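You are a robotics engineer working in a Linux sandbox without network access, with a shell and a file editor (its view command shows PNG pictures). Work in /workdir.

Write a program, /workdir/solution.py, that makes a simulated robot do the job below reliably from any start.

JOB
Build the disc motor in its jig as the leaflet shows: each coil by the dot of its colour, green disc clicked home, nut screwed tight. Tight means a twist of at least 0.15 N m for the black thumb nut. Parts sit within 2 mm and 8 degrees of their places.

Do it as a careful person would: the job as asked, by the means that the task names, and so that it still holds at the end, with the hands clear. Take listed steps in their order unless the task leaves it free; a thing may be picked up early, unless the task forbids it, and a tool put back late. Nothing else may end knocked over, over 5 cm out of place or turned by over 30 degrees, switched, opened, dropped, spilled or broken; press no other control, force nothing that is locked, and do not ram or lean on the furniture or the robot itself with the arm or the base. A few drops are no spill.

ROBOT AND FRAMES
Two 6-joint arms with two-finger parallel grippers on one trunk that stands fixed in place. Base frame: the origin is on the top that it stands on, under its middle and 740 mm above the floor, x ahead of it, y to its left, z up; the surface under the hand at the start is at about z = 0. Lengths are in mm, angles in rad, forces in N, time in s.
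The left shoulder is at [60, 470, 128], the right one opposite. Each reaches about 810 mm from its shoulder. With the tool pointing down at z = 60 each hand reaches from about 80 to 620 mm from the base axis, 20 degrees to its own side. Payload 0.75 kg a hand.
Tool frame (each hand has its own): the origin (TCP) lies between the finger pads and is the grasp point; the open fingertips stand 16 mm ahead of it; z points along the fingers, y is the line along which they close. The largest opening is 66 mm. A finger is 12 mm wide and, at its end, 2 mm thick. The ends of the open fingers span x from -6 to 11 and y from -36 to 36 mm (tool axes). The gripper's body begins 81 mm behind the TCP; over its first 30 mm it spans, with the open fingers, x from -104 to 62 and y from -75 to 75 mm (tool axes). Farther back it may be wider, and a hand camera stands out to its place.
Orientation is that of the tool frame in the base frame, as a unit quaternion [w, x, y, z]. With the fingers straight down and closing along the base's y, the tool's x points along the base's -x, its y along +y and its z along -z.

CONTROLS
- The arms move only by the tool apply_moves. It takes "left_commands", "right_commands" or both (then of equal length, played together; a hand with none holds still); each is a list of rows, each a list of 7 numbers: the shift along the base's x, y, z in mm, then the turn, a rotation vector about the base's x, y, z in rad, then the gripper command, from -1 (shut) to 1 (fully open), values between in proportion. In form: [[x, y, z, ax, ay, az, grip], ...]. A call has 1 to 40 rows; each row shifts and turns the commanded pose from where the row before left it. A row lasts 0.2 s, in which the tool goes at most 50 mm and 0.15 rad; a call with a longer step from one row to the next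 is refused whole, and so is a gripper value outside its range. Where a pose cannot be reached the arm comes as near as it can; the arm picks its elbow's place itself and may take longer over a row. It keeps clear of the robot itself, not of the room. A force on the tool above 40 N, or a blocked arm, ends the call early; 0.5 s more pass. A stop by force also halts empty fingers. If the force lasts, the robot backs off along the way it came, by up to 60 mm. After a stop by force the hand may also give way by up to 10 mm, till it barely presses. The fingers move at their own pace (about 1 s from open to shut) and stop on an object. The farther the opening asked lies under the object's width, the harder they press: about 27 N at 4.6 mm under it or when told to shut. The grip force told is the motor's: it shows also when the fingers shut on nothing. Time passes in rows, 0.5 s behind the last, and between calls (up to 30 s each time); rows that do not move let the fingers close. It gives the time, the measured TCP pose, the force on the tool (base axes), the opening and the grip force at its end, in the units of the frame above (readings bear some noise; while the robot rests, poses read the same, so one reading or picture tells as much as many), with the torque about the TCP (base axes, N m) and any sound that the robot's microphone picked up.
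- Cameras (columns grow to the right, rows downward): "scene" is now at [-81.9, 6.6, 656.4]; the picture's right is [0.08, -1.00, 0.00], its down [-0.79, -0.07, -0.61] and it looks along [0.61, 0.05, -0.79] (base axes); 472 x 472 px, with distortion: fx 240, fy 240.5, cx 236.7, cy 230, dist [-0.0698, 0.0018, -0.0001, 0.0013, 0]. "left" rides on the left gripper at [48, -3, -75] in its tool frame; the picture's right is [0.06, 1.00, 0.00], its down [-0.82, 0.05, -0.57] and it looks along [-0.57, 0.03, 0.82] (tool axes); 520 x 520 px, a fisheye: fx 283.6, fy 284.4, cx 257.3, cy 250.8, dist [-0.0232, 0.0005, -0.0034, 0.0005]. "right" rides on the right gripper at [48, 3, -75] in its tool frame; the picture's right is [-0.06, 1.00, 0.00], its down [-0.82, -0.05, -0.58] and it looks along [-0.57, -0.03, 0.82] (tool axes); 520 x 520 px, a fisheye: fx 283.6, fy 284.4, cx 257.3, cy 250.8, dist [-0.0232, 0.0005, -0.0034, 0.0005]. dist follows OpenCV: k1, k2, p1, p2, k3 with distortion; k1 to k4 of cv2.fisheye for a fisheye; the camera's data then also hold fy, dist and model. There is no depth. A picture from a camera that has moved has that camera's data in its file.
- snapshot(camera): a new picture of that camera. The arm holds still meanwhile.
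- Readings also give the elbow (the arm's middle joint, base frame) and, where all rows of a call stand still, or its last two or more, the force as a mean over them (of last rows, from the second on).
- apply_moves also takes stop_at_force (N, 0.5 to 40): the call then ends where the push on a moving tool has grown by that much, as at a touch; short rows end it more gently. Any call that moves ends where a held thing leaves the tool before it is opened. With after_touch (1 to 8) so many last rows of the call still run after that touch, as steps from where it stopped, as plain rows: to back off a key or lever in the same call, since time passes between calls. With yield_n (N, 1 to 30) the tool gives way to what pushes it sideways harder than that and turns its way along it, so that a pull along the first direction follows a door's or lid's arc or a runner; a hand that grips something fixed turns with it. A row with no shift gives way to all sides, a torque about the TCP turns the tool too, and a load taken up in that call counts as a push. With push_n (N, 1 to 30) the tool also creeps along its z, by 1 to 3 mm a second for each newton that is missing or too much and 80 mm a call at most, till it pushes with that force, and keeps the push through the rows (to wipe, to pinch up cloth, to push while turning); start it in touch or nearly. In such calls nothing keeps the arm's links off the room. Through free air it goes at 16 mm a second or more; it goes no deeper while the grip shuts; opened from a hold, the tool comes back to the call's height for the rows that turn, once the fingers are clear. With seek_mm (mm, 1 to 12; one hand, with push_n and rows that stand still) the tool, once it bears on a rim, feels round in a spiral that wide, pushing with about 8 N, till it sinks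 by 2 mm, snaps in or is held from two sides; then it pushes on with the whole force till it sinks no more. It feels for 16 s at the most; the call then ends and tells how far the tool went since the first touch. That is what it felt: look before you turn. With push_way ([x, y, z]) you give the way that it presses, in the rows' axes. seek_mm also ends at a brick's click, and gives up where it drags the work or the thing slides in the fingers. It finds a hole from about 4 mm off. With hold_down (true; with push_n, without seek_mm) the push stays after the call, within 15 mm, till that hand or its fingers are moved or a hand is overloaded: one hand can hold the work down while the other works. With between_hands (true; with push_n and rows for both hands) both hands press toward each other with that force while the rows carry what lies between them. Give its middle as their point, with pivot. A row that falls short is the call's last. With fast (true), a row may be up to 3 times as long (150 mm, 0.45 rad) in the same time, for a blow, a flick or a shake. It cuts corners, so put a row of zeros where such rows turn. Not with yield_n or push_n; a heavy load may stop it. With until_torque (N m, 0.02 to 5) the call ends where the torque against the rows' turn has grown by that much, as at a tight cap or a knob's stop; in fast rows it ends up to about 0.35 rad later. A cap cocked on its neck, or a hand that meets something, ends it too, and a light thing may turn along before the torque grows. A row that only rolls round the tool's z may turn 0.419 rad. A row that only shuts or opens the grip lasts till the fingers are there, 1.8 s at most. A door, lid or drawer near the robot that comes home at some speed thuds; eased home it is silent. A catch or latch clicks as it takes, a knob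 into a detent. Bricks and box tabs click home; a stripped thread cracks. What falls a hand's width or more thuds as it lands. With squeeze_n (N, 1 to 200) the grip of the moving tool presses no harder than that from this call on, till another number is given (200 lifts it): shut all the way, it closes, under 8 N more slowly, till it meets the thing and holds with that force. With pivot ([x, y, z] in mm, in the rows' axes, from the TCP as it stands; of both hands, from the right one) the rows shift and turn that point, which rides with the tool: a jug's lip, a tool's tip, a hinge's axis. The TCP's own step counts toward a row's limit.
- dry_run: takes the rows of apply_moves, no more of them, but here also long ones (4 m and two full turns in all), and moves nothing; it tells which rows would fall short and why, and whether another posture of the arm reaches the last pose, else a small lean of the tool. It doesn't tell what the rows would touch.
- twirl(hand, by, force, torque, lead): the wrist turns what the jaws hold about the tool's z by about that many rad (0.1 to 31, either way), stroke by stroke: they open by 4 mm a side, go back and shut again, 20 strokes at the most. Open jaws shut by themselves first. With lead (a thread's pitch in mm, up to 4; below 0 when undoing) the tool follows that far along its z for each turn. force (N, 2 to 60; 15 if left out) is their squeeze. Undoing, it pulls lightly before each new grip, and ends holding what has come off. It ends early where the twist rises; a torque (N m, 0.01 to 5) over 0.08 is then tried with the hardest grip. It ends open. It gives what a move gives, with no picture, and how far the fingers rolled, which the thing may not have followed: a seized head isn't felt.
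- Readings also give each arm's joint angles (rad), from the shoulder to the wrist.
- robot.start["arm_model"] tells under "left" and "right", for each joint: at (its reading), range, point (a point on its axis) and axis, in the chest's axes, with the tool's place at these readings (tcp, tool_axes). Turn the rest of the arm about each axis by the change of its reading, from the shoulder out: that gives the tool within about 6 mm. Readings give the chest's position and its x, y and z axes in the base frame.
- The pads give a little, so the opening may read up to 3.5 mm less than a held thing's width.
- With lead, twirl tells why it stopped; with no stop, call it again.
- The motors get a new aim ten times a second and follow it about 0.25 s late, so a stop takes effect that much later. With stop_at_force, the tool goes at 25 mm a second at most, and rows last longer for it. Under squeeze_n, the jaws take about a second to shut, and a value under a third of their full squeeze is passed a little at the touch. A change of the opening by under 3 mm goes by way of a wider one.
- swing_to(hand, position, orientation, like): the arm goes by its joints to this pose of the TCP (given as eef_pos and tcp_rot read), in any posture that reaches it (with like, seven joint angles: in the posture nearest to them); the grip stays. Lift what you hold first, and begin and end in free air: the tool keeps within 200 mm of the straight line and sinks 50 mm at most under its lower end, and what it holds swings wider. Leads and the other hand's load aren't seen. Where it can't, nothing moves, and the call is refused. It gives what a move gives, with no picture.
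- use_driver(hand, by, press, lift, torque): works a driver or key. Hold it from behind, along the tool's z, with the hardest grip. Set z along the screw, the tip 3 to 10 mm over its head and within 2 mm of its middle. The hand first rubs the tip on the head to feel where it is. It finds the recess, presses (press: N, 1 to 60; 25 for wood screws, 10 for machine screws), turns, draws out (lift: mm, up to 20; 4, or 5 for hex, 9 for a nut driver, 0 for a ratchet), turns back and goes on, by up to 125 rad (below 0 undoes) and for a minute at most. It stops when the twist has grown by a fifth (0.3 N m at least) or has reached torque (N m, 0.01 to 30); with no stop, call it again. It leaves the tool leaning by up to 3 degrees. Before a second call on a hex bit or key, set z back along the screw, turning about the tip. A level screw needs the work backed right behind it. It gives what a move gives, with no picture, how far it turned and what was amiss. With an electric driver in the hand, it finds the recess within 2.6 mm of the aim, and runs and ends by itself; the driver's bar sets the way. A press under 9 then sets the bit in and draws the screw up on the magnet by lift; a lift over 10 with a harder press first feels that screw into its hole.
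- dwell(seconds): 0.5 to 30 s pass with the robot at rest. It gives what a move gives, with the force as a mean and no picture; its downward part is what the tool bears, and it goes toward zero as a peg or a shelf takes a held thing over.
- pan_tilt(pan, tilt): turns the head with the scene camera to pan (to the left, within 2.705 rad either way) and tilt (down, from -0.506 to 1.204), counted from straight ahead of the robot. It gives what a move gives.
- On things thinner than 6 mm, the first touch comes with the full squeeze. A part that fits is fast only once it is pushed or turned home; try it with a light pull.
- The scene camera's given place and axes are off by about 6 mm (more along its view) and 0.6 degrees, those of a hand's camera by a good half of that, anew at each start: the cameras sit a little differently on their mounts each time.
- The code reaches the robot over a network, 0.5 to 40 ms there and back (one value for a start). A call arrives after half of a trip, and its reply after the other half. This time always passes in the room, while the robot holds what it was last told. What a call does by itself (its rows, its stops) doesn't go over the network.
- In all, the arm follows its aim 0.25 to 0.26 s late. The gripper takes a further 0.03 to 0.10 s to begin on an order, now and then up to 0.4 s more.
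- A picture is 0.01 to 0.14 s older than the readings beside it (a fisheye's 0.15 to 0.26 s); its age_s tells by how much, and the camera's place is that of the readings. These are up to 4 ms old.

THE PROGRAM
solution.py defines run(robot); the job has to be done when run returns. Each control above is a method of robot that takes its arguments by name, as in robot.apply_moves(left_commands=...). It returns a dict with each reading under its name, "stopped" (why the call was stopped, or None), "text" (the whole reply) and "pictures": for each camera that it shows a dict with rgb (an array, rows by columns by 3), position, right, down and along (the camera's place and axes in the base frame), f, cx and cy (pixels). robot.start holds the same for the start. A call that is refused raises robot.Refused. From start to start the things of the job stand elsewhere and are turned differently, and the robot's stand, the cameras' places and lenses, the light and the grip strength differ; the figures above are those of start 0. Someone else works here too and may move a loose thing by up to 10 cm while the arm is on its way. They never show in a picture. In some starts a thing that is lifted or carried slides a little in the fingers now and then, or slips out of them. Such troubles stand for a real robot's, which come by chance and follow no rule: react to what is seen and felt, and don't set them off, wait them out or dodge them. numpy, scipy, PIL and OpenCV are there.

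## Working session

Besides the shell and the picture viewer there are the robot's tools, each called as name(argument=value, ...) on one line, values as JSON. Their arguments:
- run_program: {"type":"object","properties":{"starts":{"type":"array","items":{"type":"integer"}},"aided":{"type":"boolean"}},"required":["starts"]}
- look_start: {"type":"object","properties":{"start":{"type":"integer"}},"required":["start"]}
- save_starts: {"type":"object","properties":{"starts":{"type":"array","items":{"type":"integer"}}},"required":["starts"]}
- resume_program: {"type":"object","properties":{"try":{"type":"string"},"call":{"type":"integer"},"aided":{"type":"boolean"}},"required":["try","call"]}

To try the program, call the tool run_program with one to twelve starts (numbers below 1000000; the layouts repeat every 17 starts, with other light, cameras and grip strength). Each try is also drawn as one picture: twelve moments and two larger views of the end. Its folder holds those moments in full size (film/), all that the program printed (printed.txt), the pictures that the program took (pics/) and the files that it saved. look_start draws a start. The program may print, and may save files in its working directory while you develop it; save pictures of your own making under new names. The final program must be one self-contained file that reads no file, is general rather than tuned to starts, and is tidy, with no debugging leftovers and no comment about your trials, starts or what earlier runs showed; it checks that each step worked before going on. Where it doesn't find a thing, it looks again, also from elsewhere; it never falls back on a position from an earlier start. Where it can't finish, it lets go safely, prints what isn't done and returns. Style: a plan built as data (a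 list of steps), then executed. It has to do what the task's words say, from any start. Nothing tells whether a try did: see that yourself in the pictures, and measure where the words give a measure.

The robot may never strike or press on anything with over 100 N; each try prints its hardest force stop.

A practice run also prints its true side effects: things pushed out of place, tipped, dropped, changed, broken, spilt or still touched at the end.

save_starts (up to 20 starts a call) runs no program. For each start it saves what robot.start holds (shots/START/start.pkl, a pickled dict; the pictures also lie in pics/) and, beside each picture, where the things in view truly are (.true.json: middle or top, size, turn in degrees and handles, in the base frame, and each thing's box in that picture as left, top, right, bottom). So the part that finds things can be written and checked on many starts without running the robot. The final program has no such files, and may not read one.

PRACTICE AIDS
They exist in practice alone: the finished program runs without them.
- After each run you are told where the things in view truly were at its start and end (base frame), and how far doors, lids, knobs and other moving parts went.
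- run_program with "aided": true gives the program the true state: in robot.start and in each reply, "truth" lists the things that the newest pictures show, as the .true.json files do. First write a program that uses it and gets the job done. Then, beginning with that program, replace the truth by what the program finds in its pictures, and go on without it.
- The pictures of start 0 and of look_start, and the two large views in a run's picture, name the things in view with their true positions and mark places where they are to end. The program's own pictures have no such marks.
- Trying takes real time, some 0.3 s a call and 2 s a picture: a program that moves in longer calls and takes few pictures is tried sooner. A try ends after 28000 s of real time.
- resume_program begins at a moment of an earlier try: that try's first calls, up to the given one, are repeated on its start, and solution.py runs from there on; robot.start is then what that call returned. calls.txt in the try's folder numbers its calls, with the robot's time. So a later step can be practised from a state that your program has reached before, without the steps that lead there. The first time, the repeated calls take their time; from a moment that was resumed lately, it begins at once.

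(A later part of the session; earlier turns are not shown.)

View /workdir/pics/m1.png

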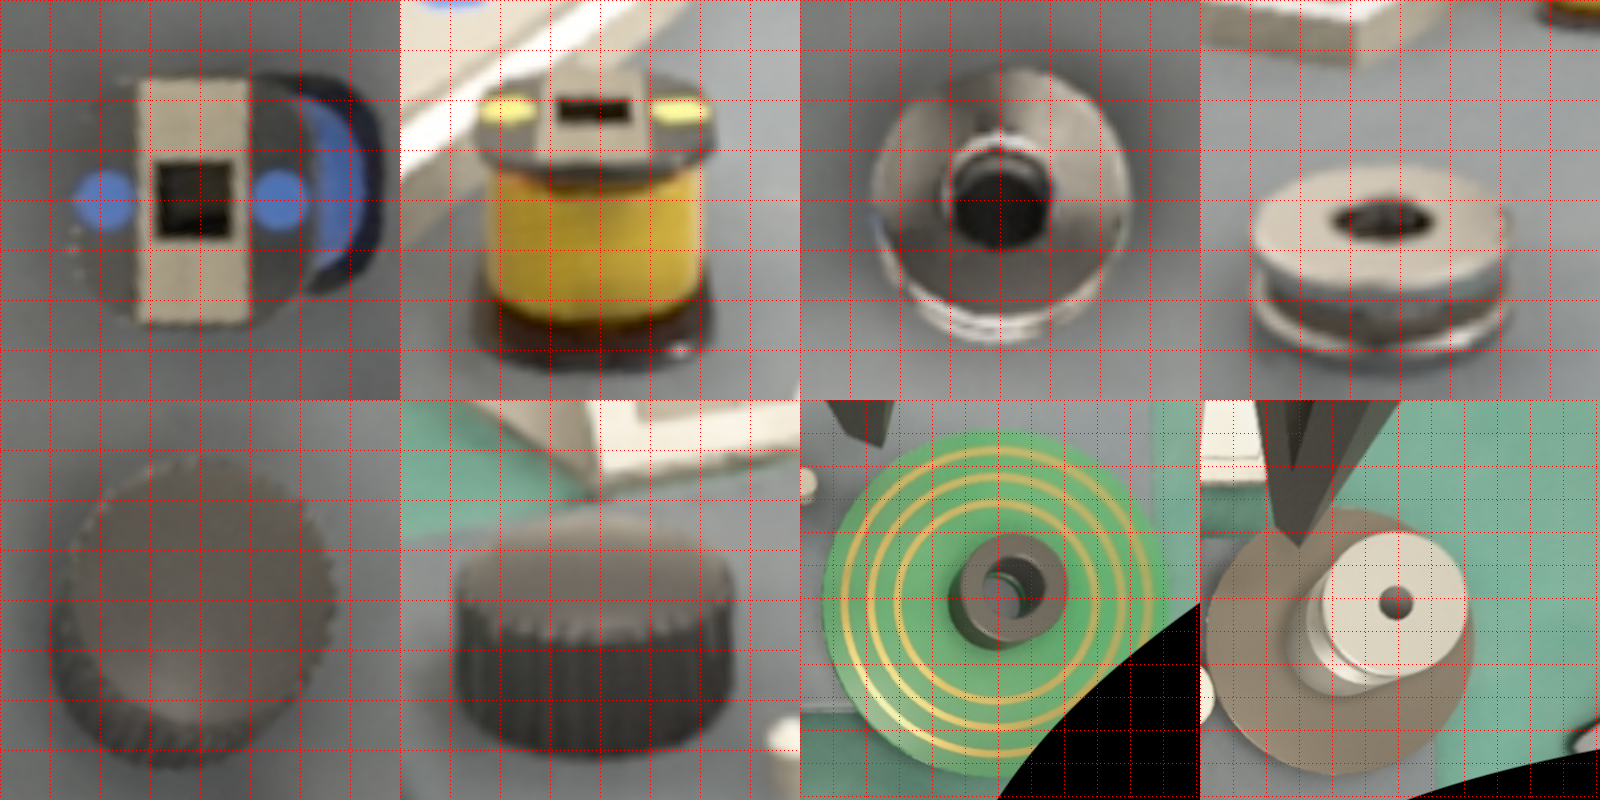

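View /workdir/pics/m2.png

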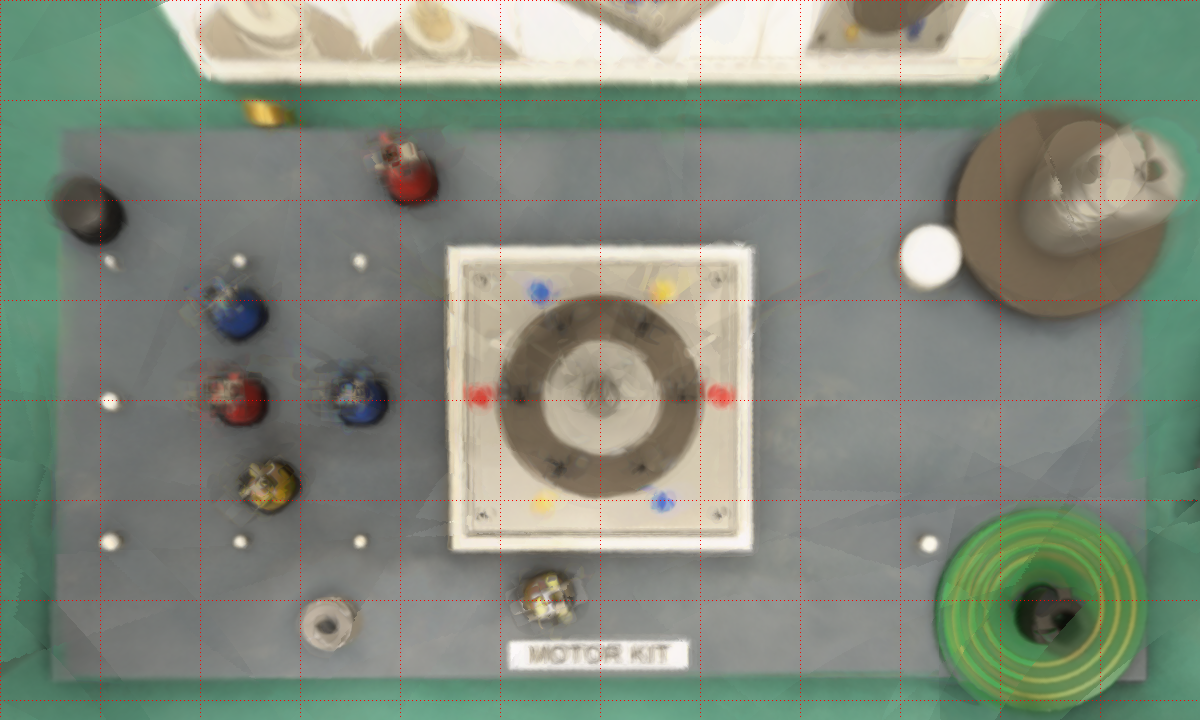

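```bash
cd /workdir && ls -la . src dev runs && cat src/00_head.py src/10_view.py
```

```text
.:
total 36
drwxr-xr-x  8 agent agent 4096 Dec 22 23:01 .
drwxr-xr-x 22 root  root  4096 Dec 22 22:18 ..
drwxr-xr-x  2 agent agent 4096 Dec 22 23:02 dev
drwxr-xr-x  2 agent agent 4096 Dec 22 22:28 pics
drwxr-xr-x  9 agent agent 4096 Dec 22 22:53 runs
drwxr-xr-x 19 agent agent 4096 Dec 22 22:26 shots
-rw-r--r--  1 agent agent 3852 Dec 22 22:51 solution.py
drwxr-xr-x  2 agent agent 4096 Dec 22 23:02 src
drwxr-xr-x  3 agent agent 4096 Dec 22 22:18 start0

dev:
total 291900
drwxr-xr-x 2 agent agent      4096 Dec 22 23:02 .
drwxr-xr-x 8 agent agent      4096 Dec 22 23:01 ..
-rw-r--r-- 1 agent agent       331 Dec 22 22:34 a1.py
-rw-r--r-- 1 agent agent      1507 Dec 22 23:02 a10.py
-rw-r--r-- 1 agent agent      2107 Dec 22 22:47 a2.py
-rw-r--r-- 1 agent agent      2086 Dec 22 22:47 a3.py
-rw-r--r-- 1 agent agent      2245 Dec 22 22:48 a4.py
-rw-r--r-- 1 agent agent      1754 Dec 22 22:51 a5.py
-rw-r--r-- 1 agent agent      1258 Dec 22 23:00 a6.py
-rw-r--r-- 1 agent agent      1626 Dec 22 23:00 a7.py
-rw-r--r-- 1 agent agent      1712 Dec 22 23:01 a8.py
-rw-r--r-- 1 agent agent      1725 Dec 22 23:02 a9.py
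-rw-r--r-- 1 agent agent      1519 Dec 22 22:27 base0.py
-rw-r--r-- 1 agent agent      1628 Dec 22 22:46 cam.py
-rw-r--r-- 1 agent agent      2825 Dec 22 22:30 kin.py
-rw-r--r-- 1 agent agent      1223 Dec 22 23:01 lib.py
-rw-r--r-- 1 agent agent       990 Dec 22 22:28 mont.py
-rw-r--r-- 1 agent agent  18680039 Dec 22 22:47 pnp0.pkl
-rw-r--r-- 1 agent agent 280153052 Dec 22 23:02 views0.pkl

runs:
total 36
drwxr-xr-x 9 agent agent 4096 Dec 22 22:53 .
drwxr-xr-x 8 agent agent 4096 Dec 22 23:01 ..
drwxr-xr-x 4 agent agent 4096 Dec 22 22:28 002_start0
drwxr-xr-x 4 agent agent 4096 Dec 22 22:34 003_start0
drwxr-xr-x 4 agent agent 4096 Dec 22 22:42 004_start0
drwxr-xr-x 4 agent agent 4096 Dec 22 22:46 005_start0
drwxr-xr-x 4 agent agent 4096 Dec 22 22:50 006_start0
drwxr-xr-x 4 agent agent 4096 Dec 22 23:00 007_start3
drwxr-xr-x 4 agent agent 4096 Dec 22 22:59 007_start7

src:
total 40
drwxr-xr-x 2 agent agent 4096 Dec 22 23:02 .
drwxr-xr-x 8 agent agent 4096 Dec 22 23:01 ..
-rw-r--r-- 1 agent agent 2800 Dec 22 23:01 00_head.py
-rw-r--r-- 1 agent agent 9392 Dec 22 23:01 10_view.py
-rw-r--r-- 1 agent agent  862 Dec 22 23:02 20_kit.py
-rw-r--r-- 1 agent agent 5268 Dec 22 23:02 30_arm.py
-rw-r--r-- 1 agent agent 2906 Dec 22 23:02 40_find.py
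"""Builds the disc motor in its jig, in the order of the leaflet.

All work is done in the board's frame: the origin lies on the table under the shaft, x points to
the leaflet, y to the left and z up (mm, rad).  Each arm learns where its hand truly is by looking
at the stator.  Parts are found by fitting their outlines to pictures, where they lie and again in
the fingers.  A part that leans, lies on its side or on its back, or is out of reach of the arm
that can mount it, is first set down where that arm can take it properly.
"""
from dataclasses import dataclass, field
from functools import cached_property

import cv2
import numpy as np
from scipy import ndimage
from scipy.spatial.transform import Rotation

DEG = np.pi / 180
UP = np.array([0.0, 0.0, 1.0])


class Setback(Exception):
    """An attempt went wrong; the step may be tried afresh."""


# ---------------------------------------------------------------- geometry

def rot_x(a):
    c, s = np.cos(a), np.sin(a)
    return np.array([[1, 0, 0], [0, c, -s], [0, s, c]])


def rot_y(a):
    c, s = np.cos(a), np.sin(a)
    return np.array([[c, 0, s], [0, 1, 0], [-s, 0, c]])


def rot_z(a):
    c, s = np.cos(a), np.sin(a)
    return np.array([[c, -s, 0], [s, c, 0], [0, 0, 1]])


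def turn(vector):
    return cv2.Rodrigues(np.array(vector, float))[0]


def turn_vector(matrix):
    return Rotation.from_matrix(matrix).as_rotvec()


def norm(v):
    return np.linalg.norm(v, axis=-1)


def unit(v):
    v = np.asarray(v, float)
    return v / (norm(v)[..., None] + 1e-12)


def heading(v):
    return np.arctan2(v[1], v[0])


def wrap(angle, period=2 * np.pi):
    return (angle + period / 2) % period - period / 2


class Pose:
    """A frame: its origin p and its axes, the columns of R."""

    def __init__(self, p=(0, 0, 0), R=np.eye(3)):
        self.p, self.R = np.array(p, float), R

    def __matmul__(self, other):
        return Pose(self.p + self.R @ other.p, self.R @ other.R)

    def inverse(self):
        return Pose(-self.p @ self.R, self.R.T)

    def outer(self, points):
        return np.asarray(points, float) @ self.R.T + self.p

    def inner(self, points):
        return (np.asarray(points, float) - self.p) @ self.R

    def shifted(self, shift):
        return Pose(self.p + shift, self.R)

    def raised(self, height):
        return self.shifted(height * UP)

    def nudged(self, step):
        """Shifted by step[:3] and turned by step[3:] about its own origin, in outer axes."""
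        return Pose(self.p + step[:3], turn(step[3:]) @ self.R)

    def minus(self, other):
        return np.r_[self.p - other.p, turn_vector(self.R @ other.R.T)]

    @property
    def axis(self):
        return self.R[:, 2]

    @property
    def tilt(self):
        return np.arccos(np.clip(self.R[2, 2], -1, 1))
# ---------------------------------------------------------------- pictures

def sample(image, pixels):
    """The image's values at sub-pixel places (an array of any shape that ends in 2)."""
    flat = np.asarray(pixels, np.float32).reshape(-1, 2)
    grid = np.zeros((len(flat) // 256 + 1, 256, 2), np.float32)
    grid.reshape(-1, 2)[:len(flat)] = flat
    values = cv2.remap(image, grid, None, cv2.INTER_LINEAR)
    values = values.reshape(-1, *image.shape[2:])[:len(flat)]
    return values.reshape(np.shape(pixels)[:-1] + image.shape[2:])


def opponent(rgb):
    """Log brightness, red against green, and yellow against blue."""
    r, g, b = np.moveaxis(np.log(np.asarray(rgb, np.float32) + 15), -1, 0)
    return np.stack([(r + g + b) / 3, r - g, (r + g) / 2 - b], -1)


def ground_grid(xs, ys, z):
    x, y = np.meshgrid(xs, ys, indexing="ij")
    return np.stack([x, y, np.full(x.shape, float(z))], -1)


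class View:
    """A picture with its lens and the camera's pose."""

    def __init__(self, picture):
        self.rgb = np.asarray(picture["rgb"], np.float32)
        u, _, v = np.linalg.svd(np.array([picture[k] for k in ("right", "down", "along")]).T)
        self.pose = Pose(picture["position"], u @ v)
        self.focal = np.array([picture["f"], picture.get("fy", picture["f"])])
        self.centre = np.array([picture["cx"], picture["cy"]])
        self.dist = np.array(picture.get("dist", np.zeros(5)), float)
        self.fisheye = picture.get("model") == "fisheye"
        self.open = np.zeros(self.rgb.shape[:2], np.float32)
        self.open[3:-3, 3:-3] = 1
        if self.fisheye:
            rows, cols = np.indices(self.open.shape)
            self.open[np.hypot(cols - self.centre[0], rows - self.centre[1]) > 1.02 * self.focal[0]] = 0

    def lens(self, points):
        """Pixels of points given in the camera's axes."""
        x, y, z = np.moveaxis(points, -1, 0)
        k = self.dist
        if self.fisheye:
            r = np.hypot(x, y) + 1e-9
            t = np.arctan2(r, z)
            s = t * t
            scale = t * (1 + s * (k[0] + s * (k[1] + s * (k[2] + s * k[3])))) / r
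            flat = x * scale, y * scale
        else:
            z = np.maximum(z, 0.5 * np.hypot(x, y))
            x, y = x / z, y / z
            s = x * x + y * y
            scale = 1 + s * (k[0] + s * (k[1] + s * k[4]))
            flat = (x * scale + 2 * k[2] * x * y + k[3] * (s + 2 * x * x),
                    y * scale + 2 * k[3] * x * y + k[2] * (s + 2 * y * y))
        return np.stack(flat, -1) * self.focal + self.centre

    def project(self, points):
        return self.lens(self.pose.inner(points))

    def shows(self, points):
        return sample(self.open, self.project(points)) > 0.99

    def colours(self, points):
        return sample(self.rgb, self.project(points))

    def across(self, points, tangents):
        """Pixels of edge points, and the unit normals of their edges in the picture."""
        pixels = self.project(points)
        along = unit(self.project(points + 0.05 * tangents) - pixels)
        return pixels, along[..., ::-1] * [1, -1]

    @cached_property
    def smooth(self):
        return cv2.GaussianBlur(self.rgb, (0, 0), 0.6)

    def nearest_edges(self, pixels, normals, reach):
        """How far along each normal the likeliest edge lies (pixels), and how clear it is (0 to 1)."""
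        steps = np.arange(-np.ceil(reach) - 1.5, np.ceil(reach) + 1.6, 0.5)
        profile = sample(self.smooth, pixels[:, None] + steps[:, None] * normals[:, None])
        change = profile[:, 3:] - profile[:, :-3]
        grey = change.mean(-1)
        strength = np.hypot(grey, 1.5 * norm(change - grey[..., None]))
        places = (steps[3:] + steps[:-3])[1:-1] / 2
        before, middle, after = strength[:, :-2], strength[:, 1:-1], strength[:, 2:]
        floor = 2 + 0.03 * profile.mean((1, 2))
        clear = middle ** 2 / (middle ** 2 + floor[:, None] ** 2)
        merit = (middle >= before) * (middle > after) * clear * middle ** 0.25 * np.exp(-0.5 * (places / reach) ** 2)
        best = np.arange(len(pixels)), merit.argmax(1)
        bend = np.minimum(before[best] + after[best] - 2 * middle[best], -1e-6)
        offset = places[best[1]] + np.clip(0.25 * (before[best] - after[best]) / bend, -0.25, 0.25)
        return offset, clear[best] * (merit[best] > 0)


# ---------------------------------------------------------------- outlines and their fitting

def circle(radius, z, count, centre=(0, 0)):
    """Edge samples, one to a row: the point, then the tangent."""
    a = (np.arange(count) + 0.5) * 2 * np.pi / count
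    c, s = np.cos(a), np.sin(a)
    return np.c_[centre[0] + radius * c, centre[1] + radius * s, np.full(count, z), -s, c, np.zeros(count)]


def line(start, end, count):
    start, end = np.array(start, float), np.array(end, float)
    share = (np.arange(count)[:, None] + 0.75) / (count + 0.5)
    return np.c_[start + share * (end - start), np.tile(unit(end - start), (count, 1))]


def rectangle(half_x, half_y, z, count):
    corners = [(half_x * i, half_y * j, z) for i, j in ((1, 1), (-1, 1), (-1, -1), (1, -1), (1, 1))]
    return np.vstack([line(a, b, count) for a, b in zip(corners, corners[1:])])


def behind_cylinders(points, eye, cylinders, grow=-0.15):
    """Which points are hidden from the eye by cylinders (radius, bottom, top) about the z axis."""
    way = eye - points
    a = (way[:, :2] ** 2).sum(1) + 1e-9
    b = (points[:, :2] * way[:, :2]).sum(1)
    c = (points[:, :2] ** 2).sum(1)
    rise = np.where(np.abs(way[:, 2]) < 1e-6, 1e-6, way[:, 2])
    hidden = np.zeros(len(points), bool)
    for radius, bottom, top in cylinders:
        root = np.sqrt(np.maximum(b * b - a * (c - (radius + grow) ** 2), 0))
        t0, t1 = (bottom - grow - points[:, 2]) / rise, (top + grow - points[:, 2]) / rise
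        enter = np.maximum(np.maximum((-b - root) / a, np.minimum(t0, t1)), 0)
        leave = np.minimum(np.minimum((-b + root) / a, np.maximum(t0, t1)), 1)
        hidden |= enter < leave
    return hidden


@dataclass
class Outline:
    """Edges of a thing, and the coaxial cylinders that hide them and add flanks of their own."""
    edges: np.ndarray
    cylinders: tuple = ()

    def seen_from(self, eye):
        rows = [self.edges]
        distance = np.hypot(eye[0], eye[1])
        for radius, bottom, top in self.cylinders:
            count = int((top - bottom) * distance / norm(eye) / 1.8)
            if count and distance > 1.05 * radius:
                for side in (1, -1):
                    foot = rot_z(heading(eye) + side * np.arccos(radius / distance))[:, 0] * radius
                    rows.append(line(foot + bottom * UP, foot + top * UP, count))
        rows = np.vstack(rows)
        return rows[~behind_cylinders(rows[:, :3], eye, self.cylinders)]


def unhidden(view, points, blockers):
    """Which points the view shows past the fingers and the blockers, each (pose, cylinders)."""
    shown = view.shows(points)
    for pose, cylinders in blockers:
        shown &= ~behind_cylinders(pose.inner(points), pose.inner(view.pose.p), cylinders, 0.7)
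    return shown


def visible_edges(outline, pose, view, blockers=()):
    rows = outline.seen_from(pose.inner(view.pose.p))
    points, tangents = pose.outer(rows[:, :3]), rows[:, 3:] @ pose.R.T
    shown = unhidden(view, points, blockers)
    return points[shown], tangents[shown]


@dataclass
class Fit:
    pose: Pose
    support: float
    count: int
    information: np.ndarray


def stiffness(spread, axes=np.eye(3)):
    """The weight matrix of a pose known within `spread` (three shifts, three turns) along these axes."""
    both = np.kron(np.eye(2), axes)
    return both @ np.diag(np.array(spread, float) ** -2) @ both.T


def fit_outline(outline, guess, views, prior, reaches=(4, 3, 2, 1.2, 1.2), blockers=(), start=None):
    """Moves the outline onto the pictures' edges; `prior` ties it to the guess."""
    pose = start or guess
    fit = Fit(pose, 0.0, 0, np.zeros((6, 6)))
    for reach in reaches:
        slopes, offsets, clarity = [], [], []
        for view in views:
            points, tangents = visible_edges(outline, pose, view, blockers)
            pixels, normals = view.across(points, tangents)
            offset, clear = view.nearest_edges(pixels, normals, reach)
            moved = view.project(points + 0.01 * np.eye(3)[:, None]) - pixels
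            slope = (moved * normals).sum(-1).T / 0.01
            slopes.append(np.c_[slope, np.cross(points - pose.p, slope)])
            offsets.append(offset)
            clarity.append(clear)
        slopes, offsets, clarity = np.vstack(slopes), np.concatenate(offsets), np.concatenate(clarity)
        if len(offsets) < 12:
            return Fit(pose, 0.0, len(offsets), fit.information)
        step, drift = np.zeros(6), pose.minus(guess)
        for width in (reach, 0.6 * reach, 0.4 * reach, 0.3 * reach):
            weights = clarity / (1 + ((offsets - slopes @ step) / width) ** 2) ** 2 / (0.4 * reach) ** 2
            information = slopes.T @ (weights[:, None] * slopes)
            step = np.linalg.solve(information + prior, slopes.T @ (weights * offsets) - prior @ drift)
        pose = pose.nudged(step)
        support = np.mean(clarity * np.exp(-0.5 * ((offsets - slopes @ step) / 0.7) ** 2))
        fit = Fit(pose, float(support), len(offsets), information)
    return fit
```

```bash
cd /workdir && cat src/20_kit.py src/30_arm.py src/40_find.py dev/lib.py dev/a9.py
```

```text
# ---------------------------------------------------------------- the kit

BOARD_HALF = np.array([140.0, 275.0])
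BOARD_TOP = 15.0
JIG_HALF = 74.0
PLATE_TOP = 25.0
SHAFT_TOP = 101.0
POST_TOP = 43.0
POST_RING = 40.0
DOT_RING = 59.2
POSTS = [(colour, (60 * i - 90) * DEG) for i, colour in enumerate(2 * ("red", "yellow", "blue"))]
SHAFT = ((11.0, PLATE_TOP, 43.5), (7.9, 43.5, 52.5), (4.9, 52.5, 89.5), (2.8, 89.5, 100.0))


def on_ring(radius, angle, z):
    return np.array([radius * np.cos(angle), radius * np.sin(angle), z])


STATOR = Outline(np.vstack(
    [circle(5.2, PLATE_TOP + 0.2, 16, on_ring(DOT_RING, angle, 0)) for _, angle in POSTS]
    + [circle(2.6, PLATE_TOP + 0.2, 8, (x, y)) for x in (-57, 57) for y in (-57, 57)]
    + [circle(49.9, PLATE_TOP + 0.2, 60), circle(28.3, PLATE_TOP + 0.2, 30), rectangle(JIG_HALF, JIG_HALF, 23, 16)]),
    SHAFT)
# ---------------------------------------------------------------- an arm's build

UPPER_ARM = np.array([59.55, 0.0, 300.0])
FOREARM = 300.0
HAND = 199.75
JOINT_LOW = np.array([-2.9, -1.2, 0.62, -2.0, 0.3, -2.9])
JOINT_HIGH = np.array([2.9, 1.15, 2.75, 2.0, 2.1, 2.9])
DOWN = np.diag([-1.0, 1.0, -1.0])
FULL_OPENING = 66.0
TIP = 16.0
PAD_X = 2.7
FINGER_EDGES = (((-13.56, 2, -31.7), (-1.7, 0, 15.85), 24), ((-1.7, 0, 15.85), (7.25, 0, 15.8), 10),
                ((8.2, 2, 15.8), (16.8, 16.5, -23.7), 20))


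def chain(q):
    """Joint axes, points on them, and the tool's pose, seen from the shoulder."""
    axes, points = [], []
    pose = Pose()
    links = ((2, 0 * UP), (1, UPPER_ARM), (1, FOREARM * UP), (2, 0 * UP), (1, 0 * UP), (2, HAND * UP))
    for angle, (axis, link) in zip(q, links):
        axes.append(pose.R[:, axis])
        points.append(pose.p)
        R = pose.R @ (rot_z if axis == 2 else rot_y)(angle)
        pose = Pose(pose.p + R @ link, R)
    return np.array(axes), np.array(points), pose


def forward(q):
    return chain(q)[2]


def jacobian(q, point=(0, 0, 0)):
    """How a point that rides on the tool shifts and turns with the joints."""
    axes, points, tool = chain(q)
    return np.c_[np.cross(axes, tool.outer(point) - points), axes].T


def inverse(tool):
    """Joint angles for a tool pose; a pose out of reach gives a stretched elbow."""
    wrist = tool.p - HAND * tool.axis
    upper, crook = norm(UPPER_ARM), np.arctan2(UPPER_ARM[0], UPPER_ARM[2])
    bend = np.arccos(np.clip((wrist @ wrist - upper ** 2 - FOREARM ** 2) / (2 * upper * FOREARM), -1, 1))
    lean = np.arctan2(norm(wrist[:2]), wrist[2]) - np.arctan2(FOREARM * np.sin(bend), upper + FOREARM * np.cos(bend))
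    rest = (rot_z(heading(wrist)) @ rot_y(lean + bend)).T @ tool.R
    return np.array([heading(wrist), lean - crook, bend + crook, np.arctan2(rest[1, 2], rest[0, 2]),
                     np.arccos(np.clip(rest[2, 2], -1, 1)), np.arctan2(rest[2, 1], -rest[2, 0])])


def in_range(q):
    return bool(np.all((q > JOINT_LOW) & (q < JOINT_HIGH)))


def weight_torques(q):
    """What the arm's own weight asks of each joint, in N m."""
    axes, points, tool = chain(q)
    masses = ((1, 0.8, 0.7 * points[2]), (2, 0.75, 0.4 * points[2] + 0.6 * points[3]),
              (5, 0.8, tool.outer([-10, 0, -110])))
    return sum((np.arange(6) <= last) * (axes * np.cross(centre - points, -0.00981 * mass * UP)).sum(1)
               for last, mass, centre in masses)


def finger_section(z):
    """A finger's span along the tool's x, and its thickness, at this place along the tool's z."""
    back = TIP - z
    return -1.9 - min(0.25 * back, 19), 7.3 + min(0.24 * back, 19), 2.2 + min(0.36 * back, 24)


def finger_points(opening, levels):
    """Points on both fingers' skin, as an array by finger."""
    one = np.array([(x, opening / 2 + y, z) for z in levels for low, high, thick in [finger_section(z)]
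                    for x in (low, (low + high) / 2, high) for y in (0, thick)])
    return np.array([one, one * [1, -1, 1]])


def finger_outline(opening):
    shift = np.array([0, opening / 2, 0])
    return Outline(np.vstack([line((a + shift) * [1, side, 1], (b + shift) * [1, side, 1], count)
                              for side in (1, -1) for a, b, count in FINGER_EDGES]))


class Calibration:
    """Where the tool truly is for given joint readings, learnt from sightings of the stator.

    The unknowns: the shoulder's place, each joint's zero, its give under the arm's weight, and the
    tool's seat on the wrist.
    """
    SPREAD = np.array([12, 12, 1.5, 0.04, 0.004, 0.004, 0.04, 0.04, 0.04, 1e-4, 0.001, 0.002, 0.015, 0.015, 0.03,
                       0.8, 0.8, 0.8, 0.008, 0.008, 0.008])
    SCATTER = np.diag([0.5, 0.5, 0.7, 0.002, 0.002, 0.002]) ** 2

    def __init__(self, shoulder):
        self.shoulder = shoulder
        self.values = np.zeros(len(self.SPREAD))
        self.sightings = []

    def tool(self, q, values=None):
        v = self.values if values is None else values
        return self.shoulder.shifted(v[:3]) @ forward(q + v[3:9] + v[9:15] * weight_torques(q)) @ Pose().nudged(v[15:])

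    def joints(self, tool, exact=True):
        v = self.values
        q = inverse(self.shoulder.shifted(v[:3]).inverse() @ tool @ Pose().nudged(v[15:]).inverse()) - v[3:9]
        return q - v[9:15] * weight_torques(q) if exact else q

    def learn(self, q, tool, covariance):
        expected = self.tool(q)
        slopes = np.array([self.tool(q, self.values + 0.01 * step).minus(expected) / 0.01
                           for step in np.diag(self.SPREAD)]).T
        misfit = tool.minus(expected) + slopes @ (self.values / self.SPREAD)
        self.sightings.append((slopes, misfit, np.linalg.inv(covariance + self.SCATTER)))
        trust = np.ones(len(self.sightings))
        for _ in range(3):
            rows = [(s, m, t * w) for t, (s, m, w) in zip(trust, self.sightings)]
            scaled = np.linalg.solve(np.eye(len(self.SPREAD)) + sum(s.T @ w @ s for s, _, w in rows),
                                     sum(s.T @ w @ m for s, m, w in rows))
            trust = [1 / (1 + (m - s @ scaled) @ w @ (m - s @ scaled) / 25) for s, m, w in self.sightings]
        self.values = scaled * self.SPREAD
# ---------------------------------------------------------------- finding the stator and the fingers

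def stator_template(step, yaw):
    """The stator in its jig as seen from above."""
    span = np.arange(-84, 84.1, step)
    points = ground_grid(span, span, 0) @ rot_z(yaw)
    square, radius = np.abs(points).max(-1), norm(points)
    rgb = np.empty(points.shape)
    rgb[:] = (95, 100, 110)
    rgb[square < JIG_HALF] = (235, 235, 230)
    rgb[square < 67] = (175, 170, 165)
    rgb[(radius > 28) & (radius < 50)] = (105, 95, 85)
    paints = {"red": (215, 55, 55), "yellow": (240, 205, 60), "blue": (60, 100, 205)}
    for colour, angle in POSTS:
        rgb[norm(points - on_ring(DOT_RING, angle, 0)) < 5.2] = paints[colour]
    return rgb


def match_stator(view, centre, reach, step, yaws):
    """The stator's rough pose in the view's frame, and how well it matches (up to 1)."""
    def features(rgb):
        return cv2.GaussianBlur(opponent(rgb) * np.float32([1, 1.5, 1.5]), (0, 0), 0.8)

    span = step * np.arange(-round(reach / step), round(reach / step) + 1)
    wide = np.arange(span[0] - 84, span[-1] + 84.1, step)
    points = ground_grid(centre[0] + wide, centre[1] + wide, PLATE_TOP)
    image = features(np.where(view.shows(points)[..., None], view.colours(points), 140))
    found = []
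    for yaw in yaws:
        scores = cv2.matchTemplate(image, features(stator_template(step, yaw)), cv2.TM_CCOEFF_NORMED)
        i, j = np.unravel_index(scores.argmax(), scores.shape)
        found.append((Pose((centre[0] + span[i], centre[1] + span[j], 0), rot_z(yaw)), scores[i, j]))
    return max(found, key=lambda match: match[1])


def find_fingers(views, opening):
    """The fingers' true pose in the nominal tool frame, from views whose pose is the nominal mount."""
    outline = finger_outline(opening)
    shifts = np.stack(np.meshgrid(*3 * [np.arange(-9, 9.1, 0.9)]), -1).reshape(-1, 1, 3)
    pixels, normals = views[0].across(outline.edges[::2, :3] + shifts, outline.edges[::2, 3:])
    score = 0
    for view in views:
        image = opponent(view.smooth)
        contrast = norm(sample(image, pixels + 1.8 * normals) - sample(image, pixels - 1.8 * normals))
        score += np.minimum(contrast, 0.4).mean(1)
    return fit_outline(outline, Pose(shifts[score.argmax(), 0]), views, stiffness(3 * [5] + 3 * [0.003]))


def mask_gripper(view, mount, opening):
    """Marks the part of a hand camera's picture that the gripper fills."""
    for finger in finger_points(opening, np.linspace(TIP, -74, 19)):
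        pixels = view.lens(mount.inner(finger)).reshape(-1, 6, 2)
        for near, far in zip(pixels, pixels[1:]):
            hull = cv2.convexHull(np.round(np.vstack([near, far])).astype(np.int32))
            cv2.fillConvexPoly(view.open, hull, 0)
            cv2.polylines(view.open, [hull], True, 0, 4)
    view.open[int(view.centre[1] + 0.65 * view.focal[1]):] = 0
import glob,pickle,json,sys,time
for _f in sorted(glob.glob('/workdir/src/[0-9]*.py')): exec(compile(open(_f).read(),_f,'exec'))
np.set_printoptions(precision=2, suppress=True, linewidth=200)
def tile(ims,cols,out='/workdir/pics/m1.png'):
    h=max(m.shape[0] for m in ims); w=max(m.shape[1] for m in ims)
    W=np.zeros((h*((len(ims)+cols-1)//cols),w*cols,3),np.uint8)
    for i,m in enumerate(ims):
        if m.ndim==2: m=np.repeat(m[...,None],3,2)
        W[i//cols*h:i//cols*h+m.shape[0],i%cols*w:i%cols*w+m.shape[1]]=np.clip(m,0,255)
    cv2.imwrite(out,W[...,::-1])
def crop(view,centre,half=50,size=250,pts=(),text='',gamma=0.8):
    c=view.project(centre) if len(centre)==3 else np.array(centre,float); k=size/(2*half)
    M=np.array([[-k,0,size/2+k*c[0]],[0,-k,size/2+k*c[1]]])
    m=cv2.warpAffine((255*(view.rgb/255)**gamma).astype(np.uint8),M,(size,size),flags=cv2.INTER_CUBIC)
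    for P,col in zip(pts,[(255,0,255),(0,255,0),(0,255,255)]):
        for u in view.project(P)@M[:,:2].T+M[:,2]:
            if abs(u).max()<2000: cv2.circle(m,(int(u[0]*16),int(u[1]*16)),9,col,-1,cv2.LINE_AA,4)
    for i,t in enumerate(text.split('\n')): cv2.putText(m,t,(2,11+12*i),0,0.38,(255,255,0),1,cv2.LINE_AA)
    return m
from lib import *
MOUNT={'left':Pose([48,-3,-74.7],turn(np.array([-28.09,-26.44,83.63])*DEG)),'right':Pose([48,3,-74.7],turn(np.array([-26.89,-28.52,90.22])*DEG))}
L=pickle.load(open('../runs/005_start0/log.pkl','rb')); S=np.array([359,25,0]); out={}; ims=[]
for h,sy in (('left',470),('right',-470)):
    ids=[i for i,r in enumerate(L) if h in r['pictures']]; V=[View(L[i]['pictures'][h]) for i in ids]
    sh=np.array([60,sy,128]); Q=[inverse(Pose(L[i]['prev'][h+'_eef_pos']-sh,v.pose.R@MOUNT[h].R.T)) for i,v in zip(ids,V)]
    for v in V: v.pose=MOUNT[h]
    t=time.time(); f=find_fingers(V[:2],66); print(f.pose.p,f.support,time.time()-t); mount=f.pose.inverse()@MOUNT[h]
    cal=Calibration(Pose(sh-S))
    for i,v,q in zip(ids,V,Q):
        mask_gripper(v,mount,66); tool=cal.tool(q); v.pose=tool@mount; g=Pose(); t=time.time()
        if not cal.sightings: g,sc=match_stator(v,(0,0),30,1.5,np.arange(-8,8.1,1.5)*DEG); print('match',g.p,sc)
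        f=fit_outline(STATOR,g,[v],stiffness([4]*3+[.03]*3),reaches=(5,4,3,2,1.2,1.2))
        true=f.pose.inverse()@tool
        if f.count>80 and f.support>.5:
            G=np.eye(6); G[:3,3:]=np.cross(np.eye(3),tool.p).T; C=G@np.linalg.inv(f.information+stiffness([10]*3+[.1]*3))@G.T*4
            cal.learn(q,true,C); print(i,f.count,round(f.support,2),true.minus(tool)*[1,1,1,57,57,57],np.sqrt(np.diag(C))[:3],round(time.time()-t,2))
            if i in(3,20,24): v.rgb=v.rgb+(1-v.open[...,None])*np.float32([0,0,60]); v.rgb=v.rgb.clip(0,255); ims.append(crop(v,[257,250],260,520,[visible_edges(STATOR,f.pose,v)[0]]))
    print(cal.values/cal.SPREAD)
    for i,v,q in zip(ids,V,Q): v.pose=cal.tool(q)@mount; out[i]=v
pickle.dump(out,open('views0.pkl','wb')); tile(ims,3)
```

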